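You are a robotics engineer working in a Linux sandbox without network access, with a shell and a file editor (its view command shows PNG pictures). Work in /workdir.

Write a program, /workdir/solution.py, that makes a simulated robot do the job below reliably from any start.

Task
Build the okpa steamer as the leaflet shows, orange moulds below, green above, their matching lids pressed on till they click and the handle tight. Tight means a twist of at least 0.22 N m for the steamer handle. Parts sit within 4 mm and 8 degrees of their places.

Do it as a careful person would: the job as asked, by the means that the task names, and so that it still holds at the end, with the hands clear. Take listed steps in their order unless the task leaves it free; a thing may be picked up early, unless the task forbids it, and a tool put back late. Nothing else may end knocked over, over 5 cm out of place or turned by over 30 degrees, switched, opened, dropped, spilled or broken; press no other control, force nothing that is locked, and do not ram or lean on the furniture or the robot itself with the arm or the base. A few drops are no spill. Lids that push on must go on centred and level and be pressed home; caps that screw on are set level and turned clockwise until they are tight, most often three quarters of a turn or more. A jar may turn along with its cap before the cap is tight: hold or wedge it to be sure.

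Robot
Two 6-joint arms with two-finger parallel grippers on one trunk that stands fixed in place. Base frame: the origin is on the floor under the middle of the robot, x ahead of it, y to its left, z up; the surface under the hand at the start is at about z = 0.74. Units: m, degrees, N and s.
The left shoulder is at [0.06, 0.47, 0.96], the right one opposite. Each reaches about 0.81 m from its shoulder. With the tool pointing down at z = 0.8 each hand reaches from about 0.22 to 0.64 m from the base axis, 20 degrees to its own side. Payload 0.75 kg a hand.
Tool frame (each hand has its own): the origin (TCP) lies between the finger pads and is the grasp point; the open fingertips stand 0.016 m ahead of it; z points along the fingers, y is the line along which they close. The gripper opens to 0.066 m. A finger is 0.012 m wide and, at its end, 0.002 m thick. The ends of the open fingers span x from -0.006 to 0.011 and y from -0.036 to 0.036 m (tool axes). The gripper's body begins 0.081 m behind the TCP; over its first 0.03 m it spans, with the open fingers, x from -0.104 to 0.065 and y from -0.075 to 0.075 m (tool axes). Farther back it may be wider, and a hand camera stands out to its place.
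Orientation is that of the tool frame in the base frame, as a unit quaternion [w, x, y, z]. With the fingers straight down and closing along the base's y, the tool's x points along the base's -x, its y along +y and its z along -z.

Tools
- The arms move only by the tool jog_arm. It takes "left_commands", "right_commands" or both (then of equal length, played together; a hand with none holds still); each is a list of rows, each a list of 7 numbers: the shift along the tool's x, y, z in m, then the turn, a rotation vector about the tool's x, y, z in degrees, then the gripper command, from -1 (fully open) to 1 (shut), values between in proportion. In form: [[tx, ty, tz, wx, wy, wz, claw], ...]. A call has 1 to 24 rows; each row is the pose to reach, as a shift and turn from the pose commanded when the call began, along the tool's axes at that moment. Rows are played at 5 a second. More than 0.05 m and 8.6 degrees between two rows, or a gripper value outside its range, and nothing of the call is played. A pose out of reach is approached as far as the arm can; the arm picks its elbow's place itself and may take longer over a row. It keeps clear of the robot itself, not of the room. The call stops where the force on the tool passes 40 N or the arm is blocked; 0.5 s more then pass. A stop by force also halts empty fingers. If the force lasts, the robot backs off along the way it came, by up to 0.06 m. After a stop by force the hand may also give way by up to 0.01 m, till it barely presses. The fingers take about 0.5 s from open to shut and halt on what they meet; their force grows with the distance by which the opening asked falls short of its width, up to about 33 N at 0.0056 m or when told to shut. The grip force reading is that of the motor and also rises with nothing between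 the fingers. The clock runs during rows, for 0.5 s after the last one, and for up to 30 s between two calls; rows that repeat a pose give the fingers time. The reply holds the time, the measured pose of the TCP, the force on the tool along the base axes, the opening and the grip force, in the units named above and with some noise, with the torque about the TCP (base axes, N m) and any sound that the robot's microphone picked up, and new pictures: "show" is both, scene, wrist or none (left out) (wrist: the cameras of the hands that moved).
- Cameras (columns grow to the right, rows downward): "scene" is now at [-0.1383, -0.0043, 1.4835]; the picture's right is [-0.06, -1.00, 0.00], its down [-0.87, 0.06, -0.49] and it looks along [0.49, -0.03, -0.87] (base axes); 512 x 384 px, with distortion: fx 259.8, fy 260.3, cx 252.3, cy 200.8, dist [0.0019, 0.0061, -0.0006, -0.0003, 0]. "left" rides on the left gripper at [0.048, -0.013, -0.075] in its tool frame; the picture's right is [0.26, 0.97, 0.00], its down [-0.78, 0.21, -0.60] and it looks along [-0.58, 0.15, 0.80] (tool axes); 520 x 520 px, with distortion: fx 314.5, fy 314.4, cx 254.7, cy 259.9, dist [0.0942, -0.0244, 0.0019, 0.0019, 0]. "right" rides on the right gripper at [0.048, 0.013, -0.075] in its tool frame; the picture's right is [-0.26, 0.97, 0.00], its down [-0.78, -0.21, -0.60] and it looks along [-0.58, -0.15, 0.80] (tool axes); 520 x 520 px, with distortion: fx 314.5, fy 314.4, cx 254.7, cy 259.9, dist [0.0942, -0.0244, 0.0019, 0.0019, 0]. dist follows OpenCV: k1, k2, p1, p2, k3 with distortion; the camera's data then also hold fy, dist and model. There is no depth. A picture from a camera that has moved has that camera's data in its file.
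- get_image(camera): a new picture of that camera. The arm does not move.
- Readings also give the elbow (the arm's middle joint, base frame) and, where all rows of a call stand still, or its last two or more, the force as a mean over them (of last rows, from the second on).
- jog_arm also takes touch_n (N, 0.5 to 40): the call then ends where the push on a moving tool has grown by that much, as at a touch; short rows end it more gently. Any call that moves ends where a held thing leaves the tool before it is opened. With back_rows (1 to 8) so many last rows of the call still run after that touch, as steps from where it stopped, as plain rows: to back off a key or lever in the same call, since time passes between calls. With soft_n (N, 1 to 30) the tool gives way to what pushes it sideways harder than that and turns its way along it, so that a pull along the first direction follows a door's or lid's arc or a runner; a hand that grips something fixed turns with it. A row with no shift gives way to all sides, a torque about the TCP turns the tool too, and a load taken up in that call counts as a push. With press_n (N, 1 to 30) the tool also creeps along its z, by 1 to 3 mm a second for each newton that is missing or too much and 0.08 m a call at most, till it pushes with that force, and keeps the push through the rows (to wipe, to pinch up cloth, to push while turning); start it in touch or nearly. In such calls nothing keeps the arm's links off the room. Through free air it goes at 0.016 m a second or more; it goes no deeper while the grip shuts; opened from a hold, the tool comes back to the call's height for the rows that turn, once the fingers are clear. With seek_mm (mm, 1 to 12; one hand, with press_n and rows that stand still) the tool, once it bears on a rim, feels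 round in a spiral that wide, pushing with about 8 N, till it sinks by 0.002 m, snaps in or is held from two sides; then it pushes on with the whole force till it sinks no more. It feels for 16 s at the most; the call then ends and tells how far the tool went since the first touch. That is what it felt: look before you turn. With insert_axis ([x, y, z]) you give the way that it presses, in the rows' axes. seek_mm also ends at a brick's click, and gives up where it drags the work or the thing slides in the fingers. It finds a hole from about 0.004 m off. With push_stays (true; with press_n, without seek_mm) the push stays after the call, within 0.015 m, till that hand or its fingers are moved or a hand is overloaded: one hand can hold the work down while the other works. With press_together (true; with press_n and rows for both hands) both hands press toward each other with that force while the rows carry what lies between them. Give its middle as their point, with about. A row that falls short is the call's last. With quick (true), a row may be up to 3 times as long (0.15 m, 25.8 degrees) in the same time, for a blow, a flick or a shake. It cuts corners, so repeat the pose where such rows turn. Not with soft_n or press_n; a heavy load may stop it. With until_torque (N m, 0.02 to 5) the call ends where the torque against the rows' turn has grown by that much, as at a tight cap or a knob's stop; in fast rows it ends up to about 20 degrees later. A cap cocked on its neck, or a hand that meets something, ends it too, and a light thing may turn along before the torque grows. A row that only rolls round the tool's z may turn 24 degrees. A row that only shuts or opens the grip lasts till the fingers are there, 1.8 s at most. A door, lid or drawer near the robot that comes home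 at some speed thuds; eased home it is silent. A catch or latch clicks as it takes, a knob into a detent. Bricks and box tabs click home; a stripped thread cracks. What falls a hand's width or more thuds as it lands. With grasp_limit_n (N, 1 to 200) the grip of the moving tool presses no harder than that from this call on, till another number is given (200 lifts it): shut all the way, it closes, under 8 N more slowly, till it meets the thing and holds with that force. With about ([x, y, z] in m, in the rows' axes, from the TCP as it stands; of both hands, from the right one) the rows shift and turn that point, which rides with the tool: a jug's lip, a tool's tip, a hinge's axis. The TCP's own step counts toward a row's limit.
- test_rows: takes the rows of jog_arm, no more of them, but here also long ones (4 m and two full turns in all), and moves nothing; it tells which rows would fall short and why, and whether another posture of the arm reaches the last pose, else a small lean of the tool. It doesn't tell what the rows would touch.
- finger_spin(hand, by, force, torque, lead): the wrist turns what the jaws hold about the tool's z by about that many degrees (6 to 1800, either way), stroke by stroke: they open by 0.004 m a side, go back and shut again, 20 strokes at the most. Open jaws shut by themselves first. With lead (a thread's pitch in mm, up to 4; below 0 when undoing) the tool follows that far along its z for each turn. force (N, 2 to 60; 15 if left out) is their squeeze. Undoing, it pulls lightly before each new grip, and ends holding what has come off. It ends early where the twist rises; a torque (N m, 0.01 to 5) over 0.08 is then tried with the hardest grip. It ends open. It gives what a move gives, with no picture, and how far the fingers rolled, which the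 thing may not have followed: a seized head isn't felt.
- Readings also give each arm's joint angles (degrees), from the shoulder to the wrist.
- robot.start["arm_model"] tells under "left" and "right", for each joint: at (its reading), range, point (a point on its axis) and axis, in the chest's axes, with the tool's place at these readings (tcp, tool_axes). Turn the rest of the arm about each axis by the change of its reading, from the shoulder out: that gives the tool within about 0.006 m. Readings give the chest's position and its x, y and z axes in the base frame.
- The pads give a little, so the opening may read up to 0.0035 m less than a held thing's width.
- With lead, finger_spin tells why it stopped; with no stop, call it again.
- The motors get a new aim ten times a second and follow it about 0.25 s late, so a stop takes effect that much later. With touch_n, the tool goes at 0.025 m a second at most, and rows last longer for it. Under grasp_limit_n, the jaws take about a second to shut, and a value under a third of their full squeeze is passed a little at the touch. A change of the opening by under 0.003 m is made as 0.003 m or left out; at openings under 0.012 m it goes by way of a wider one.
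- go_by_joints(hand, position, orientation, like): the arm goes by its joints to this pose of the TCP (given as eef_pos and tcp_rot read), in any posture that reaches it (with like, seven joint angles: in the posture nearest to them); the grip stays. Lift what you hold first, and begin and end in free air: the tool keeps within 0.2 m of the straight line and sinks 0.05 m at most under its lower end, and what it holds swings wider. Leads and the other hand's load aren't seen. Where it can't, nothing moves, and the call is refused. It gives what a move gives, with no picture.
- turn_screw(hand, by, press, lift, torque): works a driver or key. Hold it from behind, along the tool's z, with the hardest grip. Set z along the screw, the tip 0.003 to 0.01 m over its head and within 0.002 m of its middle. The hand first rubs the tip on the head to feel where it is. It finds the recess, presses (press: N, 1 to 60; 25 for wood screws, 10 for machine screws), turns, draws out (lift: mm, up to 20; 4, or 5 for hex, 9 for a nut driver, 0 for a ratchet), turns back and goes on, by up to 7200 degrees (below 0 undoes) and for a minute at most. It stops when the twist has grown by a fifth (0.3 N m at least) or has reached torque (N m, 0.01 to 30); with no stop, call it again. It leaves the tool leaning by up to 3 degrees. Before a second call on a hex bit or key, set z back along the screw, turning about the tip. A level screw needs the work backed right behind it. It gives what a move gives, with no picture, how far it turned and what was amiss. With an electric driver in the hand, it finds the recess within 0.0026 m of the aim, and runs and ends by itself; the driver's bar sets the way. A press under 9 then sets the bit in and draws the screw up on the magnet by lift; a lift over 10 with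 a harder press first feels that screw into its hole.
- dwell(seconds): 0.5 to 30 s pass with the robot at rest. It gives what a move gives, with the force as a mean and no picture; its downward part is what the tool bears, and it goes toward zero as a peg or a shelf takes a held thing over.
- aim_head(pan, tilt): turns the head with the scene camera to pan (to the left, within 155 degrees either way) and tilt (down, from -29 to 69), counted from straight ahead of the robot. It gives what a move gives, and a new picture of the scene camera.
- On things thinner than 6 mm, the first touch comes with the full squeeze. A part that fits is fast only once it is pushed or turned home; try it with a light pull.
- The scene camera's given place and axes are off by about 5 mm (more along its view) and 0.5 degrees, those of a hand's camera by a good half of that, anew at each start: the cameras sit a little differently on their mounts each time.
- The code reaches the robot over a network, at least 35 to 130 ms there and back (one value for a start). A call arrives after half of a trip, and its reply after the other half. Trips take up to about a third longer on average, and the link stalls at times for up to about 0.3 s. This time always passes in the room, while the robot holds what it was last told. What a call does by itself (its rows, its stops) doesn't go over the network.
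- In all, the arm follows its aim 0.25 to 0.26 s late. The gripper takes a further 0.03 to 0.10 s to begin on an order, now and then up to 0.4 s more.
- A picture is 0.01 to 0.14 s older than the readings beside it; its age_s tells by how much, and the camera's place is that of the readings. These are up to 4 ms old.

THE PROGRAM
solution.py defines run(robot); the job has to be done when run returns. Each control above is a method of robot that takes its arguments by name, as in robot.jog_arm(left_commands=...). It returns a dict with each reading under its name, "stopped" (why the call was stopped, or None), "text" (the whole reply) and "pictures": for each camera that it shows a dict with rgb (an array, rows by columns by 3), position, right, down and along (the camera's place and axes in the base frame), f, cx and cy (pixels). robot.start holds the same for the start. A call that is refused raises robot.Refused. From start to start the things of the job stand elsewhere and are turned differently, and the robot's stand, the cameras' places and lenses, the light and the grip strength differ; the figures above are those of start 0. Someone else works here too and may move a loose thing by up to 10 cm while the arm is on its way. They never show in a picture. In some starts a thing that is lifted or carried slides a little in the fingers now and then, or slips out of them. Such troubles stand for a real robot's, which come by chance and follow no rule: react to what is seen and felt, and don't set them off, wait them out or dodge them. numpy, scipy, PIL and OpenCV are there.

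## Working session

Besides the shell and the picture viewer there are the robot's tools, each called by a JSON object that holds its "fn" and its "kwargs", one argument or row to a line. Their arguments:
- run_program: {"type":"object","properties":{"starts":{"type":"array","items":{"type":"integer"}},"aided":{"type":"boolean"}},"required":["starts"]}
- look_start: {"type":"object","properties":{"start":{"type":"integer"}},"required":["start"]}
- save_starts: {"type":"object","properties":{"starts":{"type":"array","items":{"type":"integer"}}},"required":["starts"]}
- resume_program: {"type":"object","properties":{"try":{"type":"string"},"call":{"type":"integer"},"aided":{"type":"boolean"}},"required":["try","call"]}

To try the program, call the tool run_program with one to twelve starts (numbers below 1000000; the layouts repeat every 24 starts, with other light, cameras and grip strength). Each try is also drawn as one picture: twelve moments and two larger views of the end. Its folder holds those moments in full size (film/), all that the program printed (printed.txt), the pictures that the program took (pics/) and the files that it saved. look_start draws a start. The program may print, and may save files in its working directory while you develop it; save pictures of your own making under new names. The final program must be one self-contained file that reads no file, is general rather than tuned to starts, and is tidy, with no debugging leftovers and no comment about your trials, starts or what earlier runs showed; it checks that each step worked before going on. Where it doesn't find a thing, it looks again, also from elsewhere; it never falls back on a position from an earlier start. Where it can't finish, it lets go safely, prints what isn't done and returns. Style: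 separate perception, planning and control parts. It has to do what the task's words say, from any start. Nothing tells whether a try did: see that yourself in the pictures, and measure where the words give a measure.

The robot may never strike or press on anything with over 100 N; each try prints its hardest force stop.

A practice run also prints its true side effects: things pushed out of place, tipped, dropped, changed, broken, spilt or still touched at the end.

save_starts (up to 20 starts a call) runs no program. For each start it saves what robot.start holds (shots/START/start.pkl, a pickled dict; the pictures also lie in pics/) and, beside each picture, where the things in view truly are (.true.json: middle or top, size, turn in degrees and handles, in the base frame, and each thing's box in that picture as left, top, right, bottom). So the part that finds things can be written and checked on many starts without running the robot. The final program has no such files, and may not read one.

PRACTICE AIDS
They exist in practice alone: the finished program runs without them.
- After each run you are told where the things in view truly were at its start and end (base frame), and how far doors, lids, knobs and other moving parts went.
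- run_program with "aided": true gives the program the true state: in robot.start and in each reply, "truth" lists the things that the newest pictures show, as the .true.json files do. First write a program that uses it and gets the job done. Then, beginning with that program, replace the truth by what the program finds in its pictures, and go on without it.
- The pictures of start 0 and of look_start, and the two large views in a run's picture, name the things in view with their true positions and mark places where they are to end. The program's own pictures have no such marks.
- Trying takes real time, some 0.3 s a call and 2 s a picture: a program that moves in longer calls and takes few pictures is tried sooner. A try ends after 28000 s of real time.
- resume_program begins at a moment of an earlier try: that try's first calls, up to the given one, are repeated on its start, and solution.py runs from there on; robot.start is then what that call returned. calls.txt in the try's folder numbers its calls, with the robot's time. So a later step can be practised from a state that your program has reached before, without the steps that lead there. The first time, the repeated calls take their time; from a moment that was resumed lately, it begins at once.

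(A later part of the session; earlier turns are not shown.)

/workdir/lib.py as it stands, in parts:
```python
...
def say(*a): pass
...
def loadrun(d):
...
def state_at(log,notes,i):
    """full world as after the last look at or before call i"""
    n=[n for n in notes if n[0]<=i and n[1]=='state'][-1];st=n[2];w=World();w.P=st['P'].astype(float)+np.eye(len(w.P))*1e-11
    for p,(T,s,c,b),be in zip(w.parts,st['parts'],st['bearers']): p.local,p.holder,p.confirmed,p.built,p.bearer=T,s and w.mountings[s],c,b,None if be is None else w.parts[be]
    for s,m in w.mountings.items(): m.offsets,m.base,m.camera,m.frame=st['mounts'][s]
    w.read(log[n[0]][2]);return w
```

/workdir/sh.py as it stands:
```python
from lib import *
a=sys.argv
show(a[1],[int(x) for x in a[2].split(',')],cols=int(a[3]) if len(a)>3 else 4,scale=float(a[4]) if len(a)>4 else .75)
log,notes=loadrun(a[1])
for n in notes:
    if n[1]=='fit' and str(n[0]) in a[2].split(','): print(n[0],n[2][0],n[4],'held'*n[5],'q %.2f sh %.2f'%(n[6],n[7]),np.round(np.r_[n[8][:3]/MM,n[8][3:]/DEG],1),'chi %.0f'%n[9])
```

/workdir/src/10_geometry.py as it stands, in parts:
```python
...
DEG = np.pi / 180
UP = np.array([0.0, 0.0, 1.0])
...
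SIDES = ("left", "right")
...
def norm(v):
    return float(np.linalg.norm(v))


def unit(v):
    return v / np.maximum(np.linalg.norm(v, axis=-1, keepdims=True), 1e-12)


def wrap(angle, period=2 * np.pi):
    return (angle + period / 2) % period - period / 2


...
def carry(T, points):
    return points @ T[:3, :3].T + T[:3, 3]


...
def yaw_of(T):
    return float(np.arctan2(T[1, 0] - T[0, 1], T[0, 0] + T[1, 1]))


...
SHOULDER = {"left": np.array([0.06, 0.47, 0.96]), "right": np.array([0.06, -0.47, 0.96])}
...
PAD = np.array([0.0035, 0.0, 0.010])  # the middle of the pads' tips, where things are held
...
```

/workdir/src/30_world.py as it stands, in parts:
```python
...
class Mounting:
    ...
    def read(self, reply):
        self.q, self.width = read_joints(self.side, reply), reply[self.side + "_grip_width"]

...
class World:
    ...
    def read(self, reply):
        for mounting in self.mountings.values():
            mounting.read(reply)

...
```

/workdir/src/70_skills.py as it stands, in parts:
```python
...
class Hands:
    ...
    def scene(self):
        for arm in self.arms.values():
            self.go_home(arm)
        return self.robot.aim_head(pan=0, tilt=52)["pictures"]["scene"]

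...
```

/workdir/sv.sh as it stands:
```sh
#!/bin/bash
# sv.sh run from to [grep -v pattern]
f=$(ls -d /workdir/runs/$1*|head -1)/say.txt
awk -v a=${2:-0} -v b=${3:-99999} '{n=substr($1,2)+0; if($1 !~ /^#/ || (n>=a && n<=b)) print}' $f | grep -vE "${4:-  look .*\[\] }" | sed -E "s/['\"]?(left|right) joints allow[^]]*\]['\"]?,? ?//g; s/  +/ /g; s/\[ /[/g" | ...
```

```bash
cd /workdir; export OMP_NUM_THREADS=1 OPENBLAS_NUM_THREADS=1; cat t10.py | head -30; cat > t20.py <<'EOF'
from lib import *
for k in range(24):
    T=json.load(open(glob.glob(f'shots/{k}/pics/*scene.true.json')[0]))
    T=T if isinstance(T,list) else T.get('things') or list(T.values())[0]
    out=[]
    for t in T:
        c=np.array(t['centre']);d=[norm((c-SHOULDER[s])[:2]) for s in SIDES]
        if min(d)>.66 and 'board' not in t['name']: out.append('%s(%.2f,%.2f) d%.3f t%d'%(t['name'].replace('steamer ',''),c[0],c[1],min(d),t['tilt']))
    print(k,*out,sep=' | ')
EOF
python t20.py
```

```text
from lib import *
from multiprocessing import Pool
def truth_world(st):
    w=World();tr=[]
    for f in glob.glob(f'shots/{st}/pics/*scene.true.json'):
        d=json.load(open(f));tr=d if isinstance(d,list) else d.get('things',d)
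    for k,T,tilt in truth_parts(tr):
        p=w.missing(k)[0];w.put(p,T,spread(.001,.01))
    return w
def job(st):
    w=truth_world(st);t0=time.process_time();o=['%d foot %s'%(st,w.foot.T[:2,3])]
    K=lambda k:[p for p in w.parts if p.kind==k and p.known and not p.built]
    yaw=plan_tier_yaw(w,K('orange mould')[0]);o.append('yaw %d'%round(yaw/DEG))
    def do(kind,seats):
        seats=list(seats);done=[];o.append('|'+kind)
        while seats and K(kind):
            ps=K(kind)
            if len(ps)>len(seats): part,seat,c,side=min((plan_next(w,[p],seats) for p in ps),key=lambda x:x[2])
            else: part,seat,c,side=plan_next(w,ps,seats)
            o.append('%s%.1f'%(side[0],c))
            if c>RELAY_COST:
                c2,s2,stop=plan_relay(w,part,seat,lambda p,r:True);o.append('(relay %.1f %s)'%(c2,stop.T[:2,3] if stop else None))
            part.local=seat.T;part.built=True;seats.remove(seat);done.append(part)
        return done
    t1,=do('tier',[Seat(w.foot,pose(rot_z(yaw),UP*.032),.118,2)])
    ms=do('orange mould',hole_seats(t1));do('orange lid',[Seat(m,pose(p=UP*.0412),.007,20) for m in ms])
    do('spacer',[Seat(w.foot,pose(p=UP*.057),.093,2)])
    t2,=do('tier',[Seat(w.foot,pose(p=UP*.107),.043,2,t1)])
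    ms=do('green mould',hole_seats(t2));do('green lid',[Seat(m,pose(p=UP*.0412),.007,20) for m in ms])
    print(' '.join(o),'t %.0f'%(time.process_time()-t0),flush=True)
0 | spacer tube(0.60,0.04) d0.688 t0
1 | spacer tube(0.69,0.18) d0.690 t0
2 | green lid(0.67,-0.07) d0.728 t0
3 | green lid(0.61,-0.11) d0.661 t0
4
5
6 | green lid(0.66,-0.13) d0.690 t0
7 | orange lid(0.67,-0.07) d0.728 t0 | green lid(0.67,-0.17) d0.674 t15
8 | green lid(0.65,-0.02) d0.740 t13
9 | orange lid(0.68,0.10) d0.722 t0 | green lid(0.66,-0.16) d0.671 t23
10
11 | foot(0.56,0.02) d0.674 t0 | spacer tube(0.68,0.19) d0.677 t0 | green lid(0.70,-0.16) d0.708 t22
12 | green lid(0.64,-0.03) d0.730 t0
13 | green lid(0.70,-0.13) d0.729 t0
14 | green lid(0.66,-0.09) d0.709 t0
15 | green lid(0.72,-0.26) d0.693 t0
16 | green lid(0.69,-0.18) d0.695 t0
17 | orange lid(0.58,0.02) d0.689 t0 | green lid(0.69,-0.28) d0.664 t0 | green lid(0.76,-0.40) d0.708 t0
18
19 | foot(0.53,0.00) d0.664 t0 | orange lid(0.65,0.14) d0.677 t15 | green lid(0.63,-0.13) d0.663 t18
20 | spacer tube(0.63,0.08) d0.689 t0 | green lid(0.72,-0.15) d0.730 t0
21
22 | green lid(0.61,-0.07) d0.680 t20
23 | green lid(0.75,-0.22) d0.729 t0
```

```bash
cd /workdir; export OMP_NUM_THREADS=1 OPENBLAS_NUM_THREADS=1; cat > t21.py <<'EOF'
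# true movements of things between pictures (aided logs): t21.py run [from to]
from lib import *
log,notes=loadrun(sys.argv[1]);a,b=(int(sys.argv[2]),int(sys.argv[3])) if len(sys.argv)>2 else (0,9999)
seen=[]
for i,(n,k,r) in enumerate(log):
    if not isinstance(r,dict) or not r.get('pictures'): continue
    for t in r.get('truth') or []:
        c=np.array(t['centre'])
        if not any(nm==t['name'] and norm(c-p)<.004 and abs(tl-t['tilt'])<4 for nm,p,tl in seen):
            seen.append((t['name'],c,t['tilt']))
            if a<=i<=b and i>47: print(i,t['name'],t['centre'],'tilt',t['tilt'])
EOF
python t21.py 019_start170 150 330; W=170 ./sv.sh 019_start170 180 330 "  look .*\[\] |pushed|dip"
```

```text
150 orange mould [0.546, 0.061, 0.779] tilt 0
158 orange lid [0.544, 0.167, 0.794] tilt 1
160 orange lid [0.455, 0.01, 0.918] tilt 0
163 orange lid [0.455, 0.009, 0.82] tilt 0
171 orange mould [0.455, 0.016, 0.779] tilt 0
171 orange mould [0.538, -0.046, 0.779] tilt 0
171 orange mould [0.551, 0.058, 0.779] tilt 0
171 orange lid [0.455, 0.016, 0.809] tilt 0
178 orange lid [0.631, 0.172, 0.795] tilt 1
180 orange lid [0.55, 0.058, 0.92] tilt 1
183 orange lid [0.551, 0.057, 0.818] tilt 1
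191 orange mould [0.542, -0.045, 0.779] tilt 0
191 orange lid [0.548, 0.059, 0.809] tilt 0
199 orange lid [0.367, -0.033, 0.787] tilt 0
205 orange lid [0.541, -0.045, 0.927] tilt 0
208 orange lid [0.542, -0.045, 0.819] tilt 0
215 orange mould [0.652, -0.059, 0.769] tilt 92
215 orange lid [0.631, -0.08, 0.768] tilt 92
215 orange lid [0.538, -0.046, 0.809] tilt 2
215 green lid [0.722, -0.09, 0.752] tilt 0
#180 hover [-0.3 -0.6 111.4 -0.3 -0. 0. ]
#183 entry [-0.2 -0.8 9.8 -0.1 0.2 0. ] [-0.1 -0.9 9.2 -0.2 0.5 0. ]
#184 down [0.5 0. -0.5 -0. -0.3 0. ]
#191 released [-0.5 -0.3 -0.6 0.1 -0.4 0. ] True
#191 ===== orange lid right 0.5
#193 approach orange lid right lean 25 moved [0.1 -0. 0.5 -0.2 -0.1 0. ]
#196 pick err [0.4 0.4 -0.6 -0. 0. 0.1]
#197 width 0.0162
#199 grip change [0. 0.1 -0.4 0.3 -0.4 -0.1] True
#205 hover [-0.8 0.1 117.9 0.5 0.1 -0. ]
#208 entry [0.7 -0.3 10.5 0.2 0. -0. ] [0.4 -0.2 10.2 0.2 0.1 -0. ]
#209 down [-0.4 -0.5 -0.4 -0.2 0.4 -0. ]
#215 look ['l', 'r'] [('orange lid', 0)] 7
#215 released [-0.4 0.4 -0.4 0.2 -0.3 -0. ] True
#215 new survey for spacer
#264 ===== spacer right 1.4
#268 look ['r'] [('spacer', 0)] 3
#275 find_again spacer [None] was [0.4 -0.15 0.74]
#275 SETBACK Setback('the spacer is not where it was')
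#277 new survey for spacer
#324 ===== spacer left inf
#325 relay inf None None
#325 SETBACK Setback('the spacer cannot be gripped')
#327 ===== spacer left inf
#329 relay inf None None
#329 SETBACK Setback('the spacer cannot be gripped')
```

```bash
cd /workdir; export OMP_NUM_THREADS=1 OPENBLAS_NUM_THREADS=1; W=170 ./sv.sh 019_start170 205 215; python sh.py 019_start170 208,215 4 0.7; python - <<'EOF'
from lib import *
log,notes=loadrun('019_start170')
for i in range(206,216):
    n,k,r=log[i];print(i,n,list(k)[0],len(list(k.values())[0]),r['time_s'],r['right_eef_pos'],r['right_grip_width'],r['right_ft_force'],r['left_eef_pos'],[l for l in r['text'].split('\n') if 'heard' in l])
EOF
```

```text
#205 hover [-0.8 0.1 117.9 0.5 0.1 -0. ]
#208 entry [0.7 -0.3 10.5 0.2 0. -0. ] [0.4 -0.2 10.2 0.2 0.1 -0. ]
#209 down [-0.4 -0.5 -0.4 -0.2 0.4 -0. ]
#210 pushed 8 [0.6 -0.6 -1.5 -0.1 0.1 0. ] [-6.5, -5.2, 11.0] 0.0162 []
#211 pushed 16 [0.4 -0.9 -3. -0. 0.2 -0. ] [-3.0, -3.1, 18.3] 0.0162 ['heard: snap']
#215 look ['l', 'r'] [('orange lid', 0)] 7
#215 released [-0.4 0.4 -0.4 0.2 -0.3 -0. ] True
#215 new survey for spacer
208 l foot  q 0.81 sh 0.45 [ 1.6  0.2 -0.6 -0.  -0.7  0. ] chi 2
208 l tier  q 0.80 sh 0.52 [ 0.8 -0.3 -0.6 -0.8 -0.1 -0.3] chi 3
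208 l orange mould  q 0.67 sh 0.43 [-1.6  2.3  1.2  2.2  0.6 -0. ] chi 3
208 l orange mould  q 0.74 sh 0.43 [-0.7 -0.1  0.1 -0.4  0.7 -0. ] chi 0
208 l orange mould  q 0.67 sh 0.43 [-3.6  5.4  2.9  1.7  1.3 -0. ] chi 3
208 l orange lid  q 0.73 sh 0.97 [ 0.3 -0.5 -0.3 -0.7 -0.  -0. ] chi 1
208 l orange lid  q 0.79 sh 0.92 [ 1.7 -1.2 -0.9 -0.2  0.   0. ] chi 1
208 l orange lid held q 0.61 sh 0.53 [ 13.4 -13.8 -10.5  -2.9  -2.4   0. ] chi 3
208 r tier  q 0.71 sh 0.22 [ 0.2 -0.4  0.   0.7 -0.4  0.5] chi 3
208 r orange mould  q 0.70 sh 0.58 [ 0.6  0.1  0.4 -0.1 -0.5  0. ] chi 2
208 r orange lid held q 0.81 sh 0.64 [-0.2  0.   0.2  0.1 -0.2 -0. ] chi 0
215 l foot  q 0.81 sh 0.41 [ 0.8 -0.8 -0.6 -0.4 -0.5 -0. ] chi 1
215 l tier  q 0.72 sh 0.50 [ 0.6  0.4 -0.4  0.6 -1.1  0.4] chi 3
215 l orange mould  q 0.62 sh 0.43 [-1.6  7.6  2.3  2.9  1.3  0. ] chi 16
215 l orange mould  q 0.60 sh 0.39 [-9.   8.4  8.4  1.8 -3.1 -0. ] chi 8
215 l orange lid  q 0.73 sh 0.97 [ 0.3  1.   0.4 -0.5 -0.3 -0. ] chi 1
215 l orange lid  q 0.79 sh 0.75 [-5.6 -0.1 -0.1  1.6 -1.  -0. ] chi 7
215 r tier  q 0.79 sh 0.30 [-0.2  0.1  0.5  0.9 -0.1 -1.1] chi 3
215 r orange lid  q 0.74 sh 0.27 [ 0.4  0.8 -0.8  0.2  0.6  0. ] chi 0
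215 r orange lid  q 0.77 sh 0.98 [-3.7  2.3  1.7  0.3 -0.7 -0. ] chi 10
206 jog_arm right_commands 6 524.4 [0.5444, -0.0516, 0.842] 0.0162 [1.2, 1.6, 2.1] [0.3417, 0.1467, 0.9827] []
207 jog_arm right_commands 4 525.7 [0.5458, -0.0505, 0.8341] 0.0162 [-9.9, -9.0, 1.4] [0.3418, 0.1465, 0.983] []
208 jog_arm left_commands 1 526.5 [0.5458, -0.0505, 0.8341] 0.0162 [-10.3, -9.1, 1.8] [0.3418, 0.1464, 0.9831] []
209 jog_arm right_commands 8 529.6 [0.5452, -0.0506, 0.8235] 0.0162 [-10.7, -8.4, 3.9] [0.342, 0.1458, 0.9835] []
210 jog_arm right_commands 3 530.8 [0.5461, -0.0507, 0.8224] 0.0162 [-6.5, -5.2, 11.0] [0.3422, 0.1455, 0.9838] []
211 jog_arm right_commands 3 531.9 [0.5459, -0.0511, 0.8209] 0.0162 [-3.0, -3.1, 18.3] [0.3422, 0.1454, 0.9839] ['heard: snap']
212 jog_arm right_commands 3 533.2 [0.5456, -0.0511, 0.8214] 0.0162 [3.7, 1.9, -0.2] [0.342, 0.1452, 0.9841] []
213 jog_arm right_commands 2 534.8 [0.5476, -0.052, 0.8225] 0.0312 [3.9, 2.4, -0.6] [0.3421, 0.1451, 0.9842] []
214 jog_arm right_commands 9 537.1 [0.5298, -0.0719, 0.8755] 0.0312 [11.2, 9.2, -2.3] [0.3421, 0.1449, 0.9843] []
215 jog_arm left_commands 1 538.9 [0.5302, -0.0726, 0.8758] 0.066 [-1.3, -1.1, 0.7] [0.3421, 0.1447, 0.9844] []
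```

View /workdir/tmp/a.png

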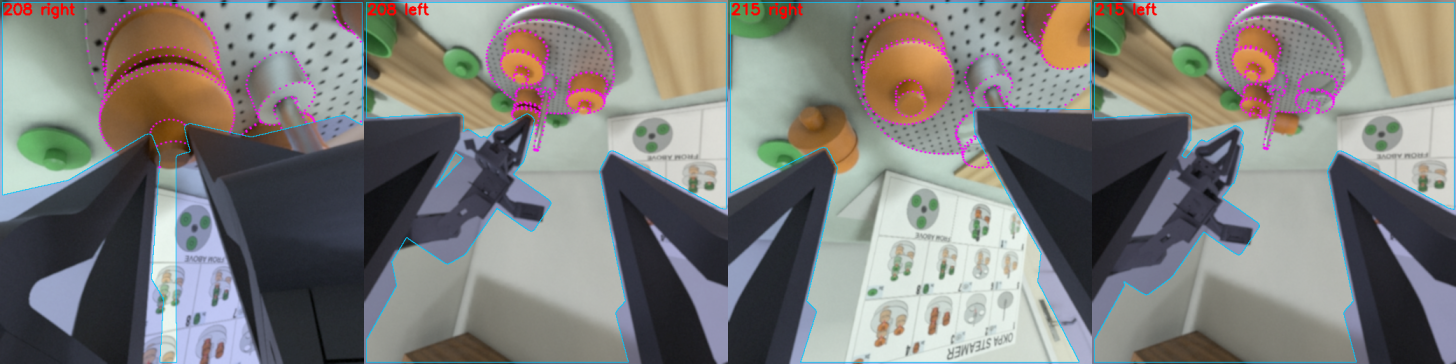

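```bash
cd /workdir; export OMP_NUM_THREADS=1 OPENBLAS_NUM_THREADS=1; cat > t22.py <<'EOF'
# odd true states + sounds per run
from lib import *
for d in sorted(glob.glob('runs/%s*'%sys.argv[1])):
    log,notes=pickle.load(open(d+'/log.pkl','rb'));seen=set();out=[]
    for i,(n,k,r) in enumerate(log):
        if not isinstance(r,dict): continue
        for l in r['text'].split('\n'):
            if 'heard' in l and 'snap' not in l: out.append('%d %s'%(i,l))
        if not r.get('pictures'): continue
        for t in r.get('truth') or []:
            key=(t['name'],tuple(np.round(np.array(t['centre'][:2])*20)))
            if t['tilt']>32 and 'handle' not in t['name'] and key not in seen: seen.add(key);out.append('%d %s %s t%d'%(i,t['name'],t['centre'],t['tilt']))
    print(d[5:],out[:8])
EOF
python t22.py 019; grep -h "pushed" runs/019*/say.txt | grep snap | awk '{print $3}' | sort | uniq -c; W=150 ./sv.sh 019_start177 405 445 "  look .*\[\] |dip"
```

```text
019_start168 []
019_start169 []
019_start170 ['0 spacer tube [0.357, 0.09, 0.751] t90', '215 orange mould [0.652, -0.059, 0.769] t92', '215 orange lid [0.631, -0.08, 0.768] t92']
019_start171 []
019_start172 []
019_start173 []
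019_start174 []
019_start175 []
019_start176 []
019_start177 []
019_start178 []
019_start179 []
     13 16
     38 19
      3 22
      1 25
      1 28
#405 grip change [-0.6 0.4 -0.1 -0.8 0.3 0.6] True
#409 hover [1.2 -1.4 34.6 2.5 -4. -0. ]
#412 entry [-0.2 -0.7 10.8 -0.2 0.1 0. ] [-0.1 -0.9 10.4 -0.1 -0.1 0. ]
#413 down [-1.1 0.8 0.6 0. -0.2 -0. ]
#414 pushed 8 [-1.4 1.6 -2.3 0. -0.2 -0. ] [1.7, 1.5, 9.8] 0.0164 []
#415 pushed 16 [-1.6 1.6 -3.3 -0.3 -0.4 0. ] [2.6, 3.4, 18.7] 0.0164 []
#416 pushed 19 [-1.6 1.9 -3.8 -0.3 -0.6 0. ] [2.8, 3.7, 22.7] 0.0164 []
#417 pushed 22 [-1.9 1.6 -4. -0.5 -0.7 0. ] [-7.5, -8.4, 22.2] 0.0164 []
#418 pushed 25 [-2.2 1.6 -4.1 -0.6 -0.8 0. ] [2.2, 3.6, 26.5] 0.0164 []
#419 pushed 28 [-2.3 1.6 -4.4 -0.8 -1. 0. ] [-2.1, -2.1, 28.5] 0.0166 []
#420 pushed 31 [-2.3 1.6 -5. -0.8 -1. 0. ] [1.1, 4.1, 34.1] 0.0166 []
#421 SETBACK Setback('the green lid does not click')
#424 hover [-0.2 0.5 36. -0.1 -0.1 0. ]
#427 entry [-0.1 0.2 10.7 0.1 0. -0. ] [-0.1 0. 10.3 0.1 0. -0. ]
#428 down [0.1 0. 0.9 0.2 -0.1 -0. ]
#429 pushed 8 [-0.6 0.6 -2.6 -0.2 -0.2 0. ] [-4.8, -6.5, 9.3] 0.0164 []
#430 pushed 16 [-1. 0.8 -2.8 -0.4 -0.2 0. ] [0.0, 1.1, 18.9] 0.0164 []
#431 pushed 19 [-1.1 0.8 -3.2 -0.3 -0.4 0. ] [-2.1, -0.1, 21.7] 0.0164 []
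#432 pushed 22 [-1.3 0.6 -3.7 -0.6 -0.6 0. ] [-8.2, -7.1, 21.6] 0.0164 []
#433 pushed 25 [-1.4 0.7 -4. -0.6 -0.7 0. ] [-3.2, -2.2, 27.5] 0.0164 []
#434 pushed 28 [-1.2 0.8 -4.3 -0.7 -0.8 0. ] [3.3, 4.4, 31.4] 0.0164 []
#435 pushed 31 [-1.5 0.6 -4.8 -0.8 -0.9 0. ] [-9.7, -7.5, 31.3] 0.0166 []
#436 SETBACK Setback('the green lid does not click')
#439 hover [-0.5 -0.2 32.9 -0.1 0.2 0. ]
#442 entry [-0. -0.6 9.6 -0.1 -0. 0. ] [-0.4 -0.8 9.4 -0.1 -0. 0. ]
#443 down [-0.5 0.9 0.8 0.1 0.1 -0. ]
#444 pushed 8 [-1.2 1.5 -2.2 0.3 -0.2 -0. ] [7.3, 8.8, 12.9] 0.0164 []
#445 pushed 16 [-1.6 1.4 -3.1 -0.1 -0.4 0. ] [-5.0, -4.0, 18.2] 0.0164 []
```

```bash
cd /workdir; export OMP_NUM_THREADS=1 OPENBLAS_NUM_THREADS=1; python sh.py 019_start177 412,424,442 3 0.85 | grep -E "^(412|442) . green"; python t21.py 019_start177 395 460;  W=150 ./sv.sh 019_start177 335 400 "  look .*\[\] |dip|hover|entry|pick err|width|grip ch"; python - <<'EOF'
from lib import *
log,notes=loadrun('019_start177')
print(log[420][2]['right_joint angles'],log[420][2]['left_joint angles'],log[420][2]['left_grip_width'])
EOF
```

```text
412 l green mould  q 0.73 sh 0.73 [-0.7  1.   0.8  0.2 -0.1 -0. ] chi 0
412 l green mould  q 0.63 sh 0.30 [-15.    5.3   7.6  -3.2   1.9  -0. ] chi 6
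412 l green mould  q 0.75 sh 0.40 [ 4.6 -3.1 -2.4  0.6 -1.  -0. ] chi 2
412 l green lid  q 0.73 sh 0.61 [ 2.2 -1.7 -0.4  0.1 -0.3 -0. ] chi 1
412 l green lid  q 0.76 sh 0.73 [ 2.7 -1.8 -1.3  0.5  0.5 -0. ] chi 1
412 l green lid held q 0.63 sh 0.72 [ 0.6 -0.3 -0.1  0.6 -0.9 -0. ] chi 1
412 r green mould  q 0.73 sh 0.59 [-0.   0.3  0.1 -0.1  0.   0. ] chi 0
412 r green lid  q 0.74 sh 0.42 [ 0.4  0.2  0.  -0.3 -0.2  0. ] chi 0
412 r green lid held q 0.83 sh 0.71 [ 0.   0.  -0.  -0.1  0.2  0. ] chi 0
442 l green mould  q 0.71 sh 0.73 [ 0.4  1.8  0.1 -0.2 -0.1  0. ] chi 3
442 l green mould  q 0.64 sh 0.29 [-19.6   7.6   9.8  -1.2   1.5  -0. ] chi 4
442 l green mould  q 0.61 sh 0.42 [-0.8  0.4 -1.3  1.6 -0.6  0. ] chi 4
442 l green lid  q 0.74 sh 0.62 [-0.2 -1.7 -0.6 -0.5 -0.4 -0. ] chi 2
442 l green lid  q 0.72 sh 0.75 [ 4.2 -4.4 -1.6 -0.   0.5  0. ] chi 4
442 l green lid held q 0.67 sh 0.73 [-0.1  0.4  0.5 -0.3 -0.4  0. ] chi 1
442 r green mould  q 0.71 sh 0.58 [ 0.9  1.1 -0.3 -0.7 -0.2  0. ] chi 7
442 r green mould  q 0.60 sh 0.22 [-3.4 -2.5  2.4 -0.3  1.8 -0. ] chi 11
442 r green lid  q 0.75 sh 0.38 [ 2.  -1.3 -1.  -1.  -0.7  0. ] chi 6
442 r green lid held q 0.84 sh 0.70 [-0.1 -0.2  0.1 -0.4  0.   0. ] chi 1
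397 green lid [0.573, 0.025, 0.884] tilt 0
405 green lid [0.444, -0.176, 0.796] tilt 1
409 green lid [0.474, 0.052, 0.919] tilt 5
412 green lid [0.473, 0.053, 0.895] tilt 0
424 green lid [0.5, -0.047, 0.884] tilt 0
424 green lid [0.473, 0.055, 0.92] tilt 0
439 green mould [0.496, -0.046, 0.855] tilt 1
#342 look ['l', 'r'] [('orange lid', 0)] 9
#346 look ['l', 'r'] [('orange lid', 0)] 9
#349 down [0.7 0.1 0.4 0.3 -0.1 0. ]
#350 pushed 2.0 [0. -0.9 -1.9 -0. 0.1 -0. ] [-7.7, -8.0, 4.5] 0.0525 []
#354 released [1.2 -0.4 -0.4 0. 0.2 -0. ] True
#354 ===== green lid right 0.2
#357 approach green lid right lean 25 moved [-0.9 0.4 0.1 -0.3 0. -0. ]
#369 down [0.5 0.1 -0.5 0.1 -0.1 -0. ]
#370 pushed 8 [-0.3 -0.9 -3. -0.2 0.1 0. ] [-4.7, -5.8, 9.1] 0.0164 []
#371 pushed 16 [-0.6 -0.9 -4.4 -0.2 0.3 0. ] [-2.4, -2.9, 16.5] 0.0161 []
#372 pushed 19 [-0.7 -0.9 -5.4 -0.1 0.3 0. ] [-0.5, 0.3, 20.5] 0.0164 ['heard: snap']
#376 released [-0.1 0.9 -0.3 -0.2 -0.5 -0. ] True
#376 ===== green lid right 1.4
#378 approach green lid right lean 50 moved [-1.6 0.3 0.5 0.1 0.4 -0. ]
#390 down [0.9 -0.1 1.5 0.1 -0.3 -0. ]
#391 pushed 8 [0.2 0.4 -2.2 0.3 0.3 -0. ] [-2.7, -3.6, 8.1] 0.0161 []
#392 pushed 16 [0.9 0. -3.7 0.2 0.1 -0. ] [-1.9, -2.8, 16.3] 0.0161 []
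#393 pushed 19 [1.7 -0.1 -4.7 0.4 0.1 -0. ] [5.0, 3.9, 17.7] 0.0161 ['heard: snap']
#397 released [1.2 -0.9 -1.3 0.6 0.7 0. ] True
#397 ===== green lid right 1.4
#400 approach green lid right lean 35 moved [-0.3 -0.2 0. -0.3 0.1 0. ]
[50.6, 48.6, 0.0, 49.7, 6.2, 50.1, -6.5] [50.9, -15.4, 0.0, 129.2, -7.7, 23.2, 12.2] 0.066
```

View /workdir/tmp/a.png

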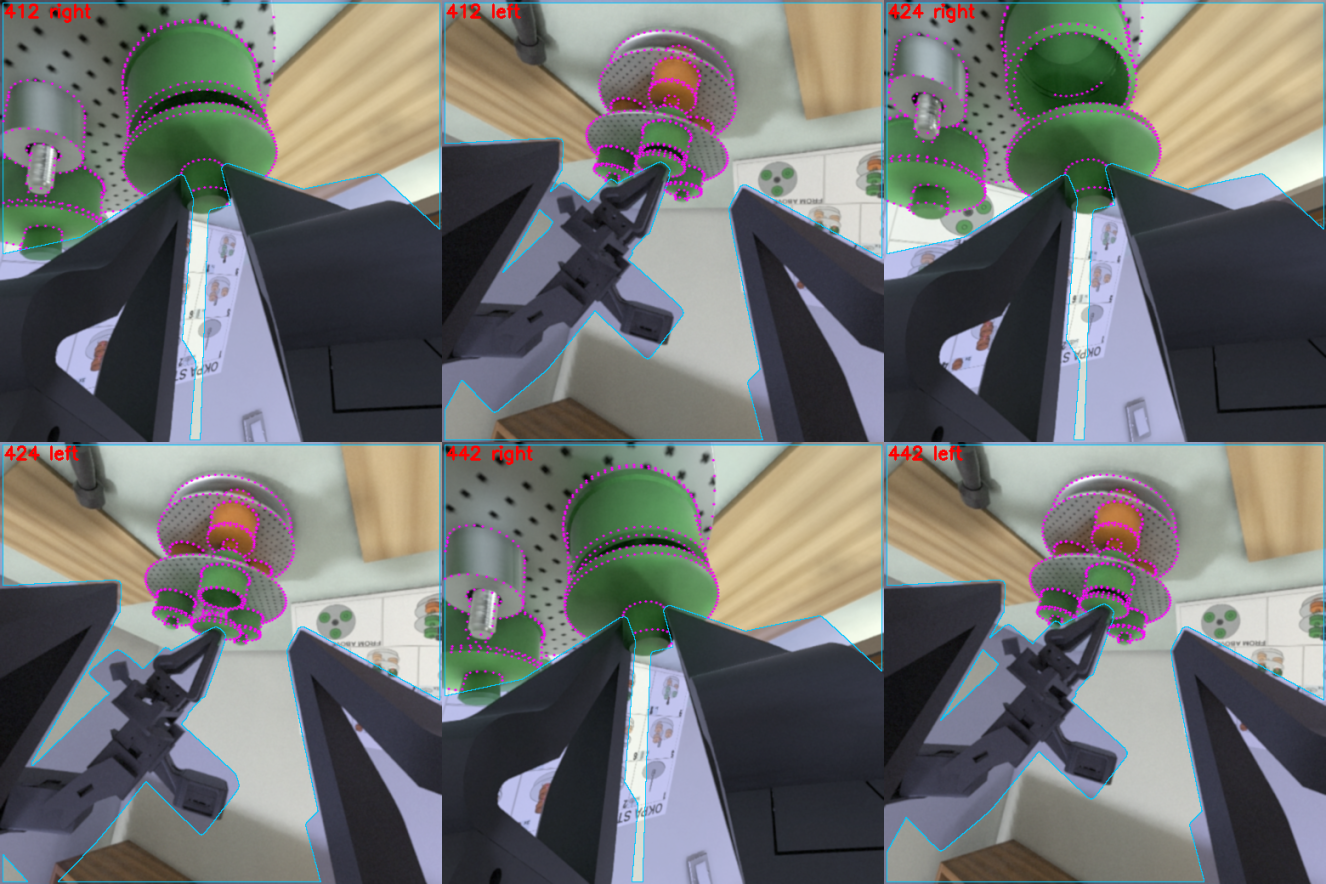

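```bash
cd /workdir; export OMP_NUM_THREADS=1 OPENBLAS_NUM_THREADS=1; cat > t23.py <<'EOF'
from lib import *
import re
rows=[]
for d in sorted(glob.glob('runs/%s*'%sys.argv[1])):
    log,notes=pickle.load(open(d+'/log.pkl','rb'));kind=None;cur=[]
    L=open(d+'/say.txt').read().split('\n')
    for l in L:
        m=re.match(r'#(\d+) ===== (?:then )?([a-z ]+?) (left|right)',l)
        if m: kind,side=m[2],m[3]
        m=re.match(r'#(\d+) pushed (\S+) \[([^\]]*)\] \[([^\]]*)\]',l)
        if m and kind.endswith('lid') and float(m[2])>=8:
            cur.append((int(m[1]),float(m[2]),np.array(m[3].split(),float),eval('['+m[4]+']')))
            if 'snap' in l or float(m[2])==31:
                i=cur[0][0];w=state_at(log,notes,i);w.read(log[i][2]);T=w.mountings[side].now
                rad=unit((carry(T,PAD)-w.foot.T[:3,3])[:2]);ld=unit(-T[:2,0]);tan=np.array([-rad[1],rad[0]])
                x=cur[1][2] if len(cur)>1 else cur[0][2];y=cur[-1][2]
                rows.append((cur[-1][1]+('snap' not in l),'%s %d %s lean %2.0f rel %4.0f | at16 rad %4.1f tan %4.1f z %4.1f | end F %4.1f rad %4.1f tan %4.1f z %4.1f'%(d[-3:],i,kind[0],np.arccos(-T[2,2])/DEG,np.arctan2(ld@tan,ld@rad)/DEG,x[:2]@rad,x[:2]@tan,x[2],cur[-1][3][2],y[:2]@rad,y[:2]@tan,y[2])))
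                cur=[]
rows.sort()
for k,(f,s) in enumerate(rows):
    if f>19 and 'x' not in s[:0] or k%4==0: print(f,s)
EOF
python t23.py 019
```

```text
16.0 168 158 o lean 26 rel  120 | at16 rad  0.9 tan -1.7 z -3.2 | end F 18.2 rad  0.9 tan -1.7 z -3.2
16.0 171 416 g lean 45 rel  -90 | at16 rad  2.4 tan  1.0 z -4.8 | end F 16.9 rad  2.4 tan  1.0 z -4.8
16.0 178 186 o lean 26 rel  -77 | at16 rad  0.7 tan  0.3 z -3.0 | end F 18.5 rad  0.7 tan  0.3 z -3.0
16.0 179 388 g lean 25 rel  134 | at16 rad  2.1 tan  0.6 z -5.1 | end F 18.6 rad  2.1 tan  0.6 z -5.1
19.0 168 421 g lean 35 rel -112 | at16 rad  2.5 tan -0.1 z -3.4 | end F 19.7 rad  2.5 tan -0.1 z -4.6
19.0 169 201 o lean 41 rel  -90 | at16 rad  1.1 tan  2.4 z -2.5 | end F 19.7 rad  1.3 tan  2.9 z -3.3
19.0 171 391 g lean 24 rel  -61 | at16 rad  2.0 tan  1.2 z -4.4 | end F 18.3 rad  2.1 tan  2.4 z -5.4
19.0 173 290 o lean 25 rel   81 | at16 rad  1.4 tan -0.0 z -2.5 | end F 19.6 rad  1.4 tan  0.0 z -3.4
19.0 174 161 o lean 15 rel -165 | at16 rad  1.6 tan  0.7 z -2.3 | end F 23.0 rad  2.1 tan  0.1 z -3.5
19.0 174 392 g lean 25 rel  -80 | at16 rad  1.0 tan  0.7 z -4.1 | end F 19.9 rad  1.0 tan  0.2 z -5.1
19.0 176 218 o lean 40 rel  139 | at16 rad  0.6 tan -1.0 z -2.6 | end F 21.8 rad  1.0 tan -0.7 z -3.0
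19.0 177 370 g lean 25 rel  140 | at16 rad  1.0 tan -0.3 z -4.4 | end F 20.5 rad  1.1 tan -0.4 z -5.4
19.0 178 388 g lean 40 rel  -80 | at16 rad  1.1 tan -0.0 z -3.4 | end F 19.2 rad  1.2 tan  0.2 z -4.4
22.0 171 217 o lean 25 rel  -74 | at16 rad  1.4 tan  0.4 z -2.9 | end F 22.5 rad  1.4 tan  1.0 z -4.1
22.0 172 208 o lean 45 rel  -99 | at16 rad  1.0 tan -1.2 z -2.1 | end F 23.5 rad  1.0 tan -1.9 z -3.2
22.0 174 413 g lean 40 rel   53 | at16 rad  2.3 tan -2.6 z -3.8 | end F 21.9 rad  2.6 tan -3.6 z -5.2
25.0 179 417 g lean 45 rel   98 | at16 rad  2.3 tan -0.2 z -3.3 | end F 25.8 rad  2.0 tan -0.4 z -4.4
28.0 176 398 g lean 51 rel  133 | at16 rad  1.7 tan  1.0 z -2.7 | end F 29.4 rad  2.4 tan  0.9 z -4.5
32.0 168 206 o lean 26 rel -101 | at16 rad  2.7 tan -2.4 z  2.4 | end F 35.1 rad  3.1 tan  0.5 z -1.4
32.0 177 414 g lean 31 rel  -79 | at16 rad  2.3 tan  0.1 z -3.3 | end F 34.1 rad  2.7 tan  0.6 z -5.0
32.0 177 429 g lean 31 rel  -79 | at16 rad  1.3 tan  0.2 z -2.8 | end F 31.3 rad  1.5 tan  0.7 z -4.8
32.0 177 444 g lean 31 rel  -80 | at16 rad  2.1 tan  0.2 z -3.1 | end F 35.1 rad  2.7 tan  1.0 z -4.8
32.0 177 459 g lean 31 rel  -80 | at16 rad  2.1 tan -0.6 z -2.7 | end F 34.6 rad  2.5 tan  0.4 z -4.8
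32.0 177 475 g lean 31 rel  -91 | at16 rad  1.1 tan -0.5 z -2.8 | end F 32.0 rad  1.9 tan  0.1 z -4.7
32.0 177 491 g lean 31 rel  -92 | at16 rad  1.5 tan  0.4 z -2.8 | end F 34.9 rad  2.0 tan  0.8 z -4.3
32.0 177 507 g lean 31 rel  -91 | at16 rad  0.5 tan -0.2 z -2.7 | end F 32.2 rad  1.3 tan  0.1 z -4.1
```

```bash
cd /workdir; export OMP_NUM_THREADS=1 OPENBLAS_NUM_THREADS=1; cat > t24.py <<'EOF'
# tier yaw: estimate minus truth over time
from lib import *
for d in sorted(glob.glob('runs/%s*'%sys.argv[1])):
    log,notes=pickle.load(open(d+'/log.pkl','rb'));out=[];last=None
    for n in notes:
        if n[1]!='look': continue
        tr=[t for t in log[n[0]][2].get('truth') or [] if t['name']=='steamer tier']
        row={}
        for k,(kind,T) in n[2].items():
            if kind!='tier' or T[2,3]<.77 or k not in n[4]: continue
            c=T[:3,3]+UP*.0125;m=[t for t in tr if norm(c-t['centre'])<.02]
            if m: row[k]=(wrap(yaw_of(T)/DEG-m[0]['yaw']-90,120),T[2,3],m[0]['yaw'])
        if len(row)==2:
            a,b=sorted(row.values(),key=lambda v:v[1])
            out.append('%d:%s%.0f/%.0f(%.0f)'%(n[0],'^'*int(b[1]>.86),a[0],b[0],wrap(b[2]-a[2],120)))
    print(d[-3:],*out[:9],'..',out[-1] if out else '')
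EOF
python t24.py 019
```

```text
168 298:^0/0(-2) 300:^0/0(-1) 308:0/-1(0) 323:0/-1(0) 326:0/-0(0) 334:0/-1(0) 345:0/-1(0) 348:0/-1(0) 356:0/-1(0) .. 805:0/-1(1)
169 242:^1/-0(2) 245:^1/-1(2) .. 245:^1/-1(2)
170 .. 
171 260:^2/-1(3) 264:^2/-1(3) 272:2/-0(3) 287:2/-0(3) 290:2/-0(3) 298:3/-3(5) 313:2/-1(5) 316:2/-1(5) 324:2/-1(5) .. 814:2/3(9)
172 255:^2/-1(2) 259:^1/-0(2) 267:1/-1(2) 281:1/-0(2) 284:2/-1(2) 292:2/-1(3) 305:2/-1(3) 309:2/-1(3) 317:1/-0(2) .. 397:2/-0(2)
173 411:^3/1(2) 413:^3/2(1) 421:2/0(1) 432:2/0(1) 439:2/0(1) 447:1/1(0) 462:2/1(0) 466:2/1(0) 474:3/1(2) .. 965:7/4(4)
174 258:^2/-1(3) 261:^2/-1(3) 269:3/1(2) 295:3/1(2) 298:3/1(2) 306:3/0(2) 319:3/0(2) 322:3/0(2) 330:4/0(2) .. 792:3/-1(-3)
175 .. 
176 266:^2/1(1) 269:^2/-0(2) 277:2/1(1) 293:2/1(1) 296:3/1(1) 304:3/1(1) 318:3/1(1) 321:3/1(1) 329:4/2(2) .. 407:1/1(0)
177 256:^0/1(0) 260:^0/0(0) 273:1/0(-1) 291:0/0(-1) 294:0/0(-1) 302:1/1(-1) 316:1/1(-1) 319:1/0(-1) 331:0/-0(-2) .. 531:2/1(-4)
178 254:^-1/0(-1) 260:^-1/1(-2) 262:^-1/1(-2) 270:-2/1(-2) 286:-2/1(-2) 290:-2/1(-2) 298:-2/2(-2) 312:-1/2(-2) 317:-1/1(-2) .. 417:-2/-0(-4)
179 283:^-1/-0(-1) 286:^-1/0(-1) 294:-0/-0(-1) 306:-0/-0(-1) 310:-0/0(-1) 318:0/0(0) 331:0/0(0) 334:0/0(0) 342:0/0(0) .. 425:-0/1(-4)
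```

```bash
cd /workdir; export OMP_NUM_THREADS=1 OPENBLAS_NUM_THREADS=1; cat > t25.py <<'EOF'
# green-over-orange twist: estimated vs true (moulds), and true tier yaw difference
from lib import *
def ang(ps,c): return np.angle(np.mean([np.exp(3j*np.arctan2(*(p-c)[1::-1])) for p in ps]))/3/DEG
for d in sorted(glob.glob('runs/%s*'%sys.argv[1])):
    log,notes=pickle.load(open(d+'/log.pkl','rb'));out=[];prev=None
    for n in notes:
        if n[1]!='look': continue
        tr=log[n[0]][2].get('truth') or []
        f=[T for k,T in n[2].values() if k=='foot'][0][:3,3];tf=[np.array(t['centre']) for t in tr if t['name']=='steamer tier' and t['centre'][2]>.78]
        if len(tf)<2: continue
        E=[[T[:3,3] for k,T in n[2].values() if k==c+' mould' and norm((T[:3,3]-f)[:2])<.07 and T[2,3]<.835] for c in('orange','green')]
        G=[[np.array(t['centre']) for t in tr if t['name'] in(c+' mould',c+' lid') and norm((t['centre']-tf[0])[:2])<.07 and t['centre'][2]<.886] for c in('orange','green')]
        ty=sorted((t['centre'][2],t['yaw']) for t in tr if t['name']=='steamer tier')
        if len(E[1])==3 and all(G) and E[0]:
            v=(wrap(ang(E[1],f)-ang(E[0],f),120),wrap(ang(G[1],tf[0])-ang(G[0],tf[0]),120),wrap(ty[1][1]-ty[0][1],120))
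            if prev is None or max(abs(np.subtract(v,prev)))>1.1: out.append('%d:%.1f/%.1f(%.0f)'%(n[0],*v));prev=v
    print(d[-3:],*out,'|',[l.split()[0] for l in open(d+'/say.txt') if '= handle' in l or 'stroke' in l][:2],len(log))
EOF
python t25.py 019; grep -h -E "stroke|friction" runs/019*/say.txt | cut -c1-110; for s in 168 171 173 174; do grep -c twists runs/019_start$s/say.txt; grep twists runs/019_start$s/say.txt | sed -n '1p;8p'; grep twists runs/019_start$s/say.txt | tail -2; done
```

```text
168 378:-1.7/-2.2(-2) 403:1.5/2.6(4) 452:1.2/0.8(2) | ['#452', '#481'] 814
169 | [] 406
170 | [] 349
171 350:5.8/5.0(5) 371:4.4/3.4(4) 397:5.8/6.9(8) 411:6.9/6.9(8) 421:11.0/10.1(11) 542:10.0/9.9(9) 752:9.7/8.5(10) | ['#421', '#466'] 824
172 | [] 427
173 502:2.5/2.1(2) 533:1.2/0.8(1) 557:1.6/2.3(2) 578:4.3/3.5(4) 605:5.5/4.1(4) 640:4.2/4.1(4) | ['#578', '#605'] 975
174 354:2.5/2.4(2) 376:3.7/4.0(4) 398:1.0/0.2(1) 420:-2.4/-3.1(-2) 536:-2.5/-1.7(-2) | ['#420', '#451'] 801
175 | [] 216
176 355:2.8/2.5(3) 379:0.9/1.1(1) | [] 439
177 354:-2.3/-1.9(-3) 376:-4.7/-5.1(-5) 397:-2.6/-2.4(-3) 439:-2.8/-4.9(-5) 454:-2.9/-2.0(-3) 525:-2.5/-3.4(-4) | [] 534
178 350:-0.2/0.6(0) 371:-2.6/-2.5(-3) 394:-1.9/-1.1(-1) 417:-3.5/-3.9(-4) | ['#417', '#424'] 450
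179 368:-1.7/-2.0(-1) 393:-3.0/-3.2(-2) 425:-3.0/-3.1(-4) | [] 457
#481 stroke right 14.999999999999998 110.0
#494 friction [0.13, 0.12, 0.04, 0.1, 0.09, 0.1, 0.07, 0.08, 0.1]
#466 stroke left 20.0 99.99999999999999
#484 friction [0.12, 0.12, 0.13, 0.07, 0.12, 0.09, 0.1, 0.05]
#605 stroke left 29.999999999999996 105.0
#623 friction [0.1, 0.1, 0.09, 0.03, 0.04, 0.1, 0.12, 0.1, 0.1]
#451 stroke right 25.0 100.00000000000001
#464 friction [0.12, 0.1, 0.08, 0.1, 0.07, 0.06, 0.05, 0.12]
20
#511 twists [-1  0  4  5  4  6  5  5  6] gap 6.3 3
#617 twists [2 4 6 7 2 2 6 6 3] gap 3.7 3
#793 twists [-1  1  7  5  2  4  4  5  5] gap -0.5 3
#806 twists [ 1  2  7 10 12 19 34] gap -0.7 3
22
#500 twists [ 2  2 -2  2  5  6  8  7] gap 6.4 3
#601 twists [1 3 3 4 4 3 5 8] gap 4.0 3
#801 twists [1 3 3 5 3 3 5 6] gap -0.6 3
#815 twists [ 2  0 -2  3  9 18 37] gap -0.9 3
21
#642 twists [ 0  0  1  5  8  3 -1  1  2] gap 6.3 3
#750 twists [-1 -1  2  5  6  2 -1  0  3] gap 3.9 3
#951 twists [2 4 3 4 4 1 1 2 2] gap -0.5 3
#967 twists [ 1  2  3  5 10 16 26 40] gap -1.2 3
22
#480 twists [ 1  4  5  2  2  4 10  6] gap 6.3 3
#580 twists [-2  0  5  4  5  6  8  6] gap 4.2 3
#779 twists [-1 -1  5  6  4  5  6  3] gap -0.3 3
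#793 twists [ 0  2  5  6 12 20 36] gap -0.6 3
```

```bash
cd /workdir; export OMP_NUM_THREADS=1 OPENBLAS_NUM_THREADS=1; W=150 ./sv.sh 019_start172 386 414 "  look .*\[\] |dip|hover|entry|width"; python - <<'EOF'
from lib import *
log,notes=loadrun('019_start172')
for i in range(398,414):
    n,k,r=log[i]
    if isinstance(r,dict): print(i,n,list(k)[0],r['left_eef_pos'],r['left_joint angles'],r['left_ft_force'],[l for l in r['text'].split('\n') if not l.startswith(('time','left_','right','chest','head','left joints'))])
EOF
python sh.py 019_start172 405 1 1 >/dev/null; cp runs/019_start172/film/$(ls runs/019_start172/film | tail -1) tmp/b.png; ls runs/019_start172/film
```

```text
#392 down [-0.5 -1.8 -1.7 -0.2 0.2 -0. ]
#393 pushed 1.0 [-0.4 -1.8 -1.8 -0.2 0.2 0. ] [-1.6, -1.6, 4.1] 0.0528 []
#397 released [0.2 -1.5 -2. -0. 0.2 0. ] True
#397 ===== then green mould left 2.6
#403 resync left [2.23 -1.68 0.21 -0.62 0.73 -0.05]
#405 approach green mould left lean 45 moved [1. -0.1 0.5 0.3 -0.4 -0. ]
#409 pick err [-18. -4.6 57.7 -1.6 -0.2 1.4]
#410 SETBACK Setback('the green mould is not in the grip')
#412 ===== green mould left 2.6
#413 resync left [-1.64 -4.62 -0.75 -1.54 5.52 1.39]
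#414 SETBACK Refused('it found no way there; nothing moved')
#414 ===== green mould left 2.6
398 jog_arm right_commands [0.2971, 0.4597, 1.0194] [1.3, -29.3, 0.0, 126.0, 1.5, 73.5, -9.2] [0.3, 0.2, -1.1] []
399 jog_arm right_commands [0.2971, 0.4597, 1.0194] [1.3, -29.3, 0.0, 126.0, 1.5, 73.5, -9.2] [-0.4, -0.2, 0.4] []
400 jog_arm right_commands [0.2971, 0.4597, 1.0194] [1.3, -29.3, 0.0, 126.0, 1.5, 73.5, -9.2] [0.4, 0.1, -0.3] []
401 jog_arm left_commands [0.3986, 0.3328, 0.9976] [30.1, 0.4, 0.0, 102.9, -15.4, 74.8, -31.0] [-6.8, 4.9, -2.3] []
402 jog_arm left_commands [0.3891, 0.1092, 0.9098] [60.0, 31.7, 0.0, 78.8, -32.8, 76.2, -53.8] [-4.3, 10.1, -1.4] []
403 jog_arm left_commands [0.3051, -0.0172, 0.8371] [77.7, 51.0, 0.0, 62.5, -44.0, 77.9, -69.1] [0.1, 13.8, 7.8] ["left hand out of reach, approached as far as the arm can: row 16 (row 16: the arm would meet the robot's body; short by 0.012 m and 2.0 degrees)"]
404 go_by_joints hand [0.3057, -0.0208, 0.839] [77.9, 51.1, 0.0, 62.2, -44.9, 77.5, -69.7] [2.6, 10.8, 9.3] []
405 jog_arm left_commands [0.3056, -0.0211, 0.839] [77.9, 51.2, 0.0, 62.2, -45.0, 77.4, -69.7] [2.0, 10.3, 8.6] []
406 jog_arm left_commands [0.3061, -0.0225, 0.8386] [77.9, 51.2, 0.0, 62.2, -45.1, 77.1, -69.8] [-1.4, 0.6, 10.5] ["left hand out of reach, approached as far as the arm can: row 3 (row 3: the arm would meet the robot's body; short by 0.01 m and 0.0 degrees)"]
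407 jog_arm left_commands [0.3082, -0.0204, 0.8387] [77.7, 50.8, 0.0, 62.9, -45.2, 76.6, -69.9] [-4.9, 13.1, 11.4] ["left hand out of reach, approached as far as the arm can: row 17 (row 17: the arm would meet the robot's body; short by 0.004 m and 0.0 degrees)"]
408 jog_arm left_commands [0.3098, -0.0213, 0.8384] [77.5, 51.0, 0.0, 62.5, -45.1, 76.6, -69.7] [-5.4, 13.0, 9.8] []
409 jog_arm left_commands [0.3106, -0.0202, 0.8385] [77.4, 50.9, 0.0, 62.8, -45.3, 76.5, -69.7] [-4.5, 10.1, 11.5] []
410 jog_arm left_commands [0.3112, -0.0216, 0.8386] [77.4, 50.9, 0.0, 62.8, -45.5, 76.1, -69.9] [-1.0, -2.1, 11.6] []
411 jog_arm left_commands [0.3113, -0.0217, 0.8393] [77.4, 50.8, 0.0, 62.8, -45.5, 76.0, -70.0] [0.4, -2.1, 1.7] []
412 jog_arm left_commands [0.2647, -0.0326, 0.9207] [82.4, 45.8, 0.0, 56.1, -43.2, 88.5, -73.2] [0.0, 1.3, -4.3] []
413 jog_arm left_commands [0.2706, -0.0261, 0.8705] [81.6, 48.4, 0.0, 61.1, -43.5, 83.1, -70.6] [0.1, -2.7, 2.5] []
00_0s.png
01_44s.png
02_72s.png
03_110s.png
04_200s.png
05_288s.png
06_361s.png
07_497s.png
08_689s.png
09_872s.png
10_943s.png
11_1077s.png
```

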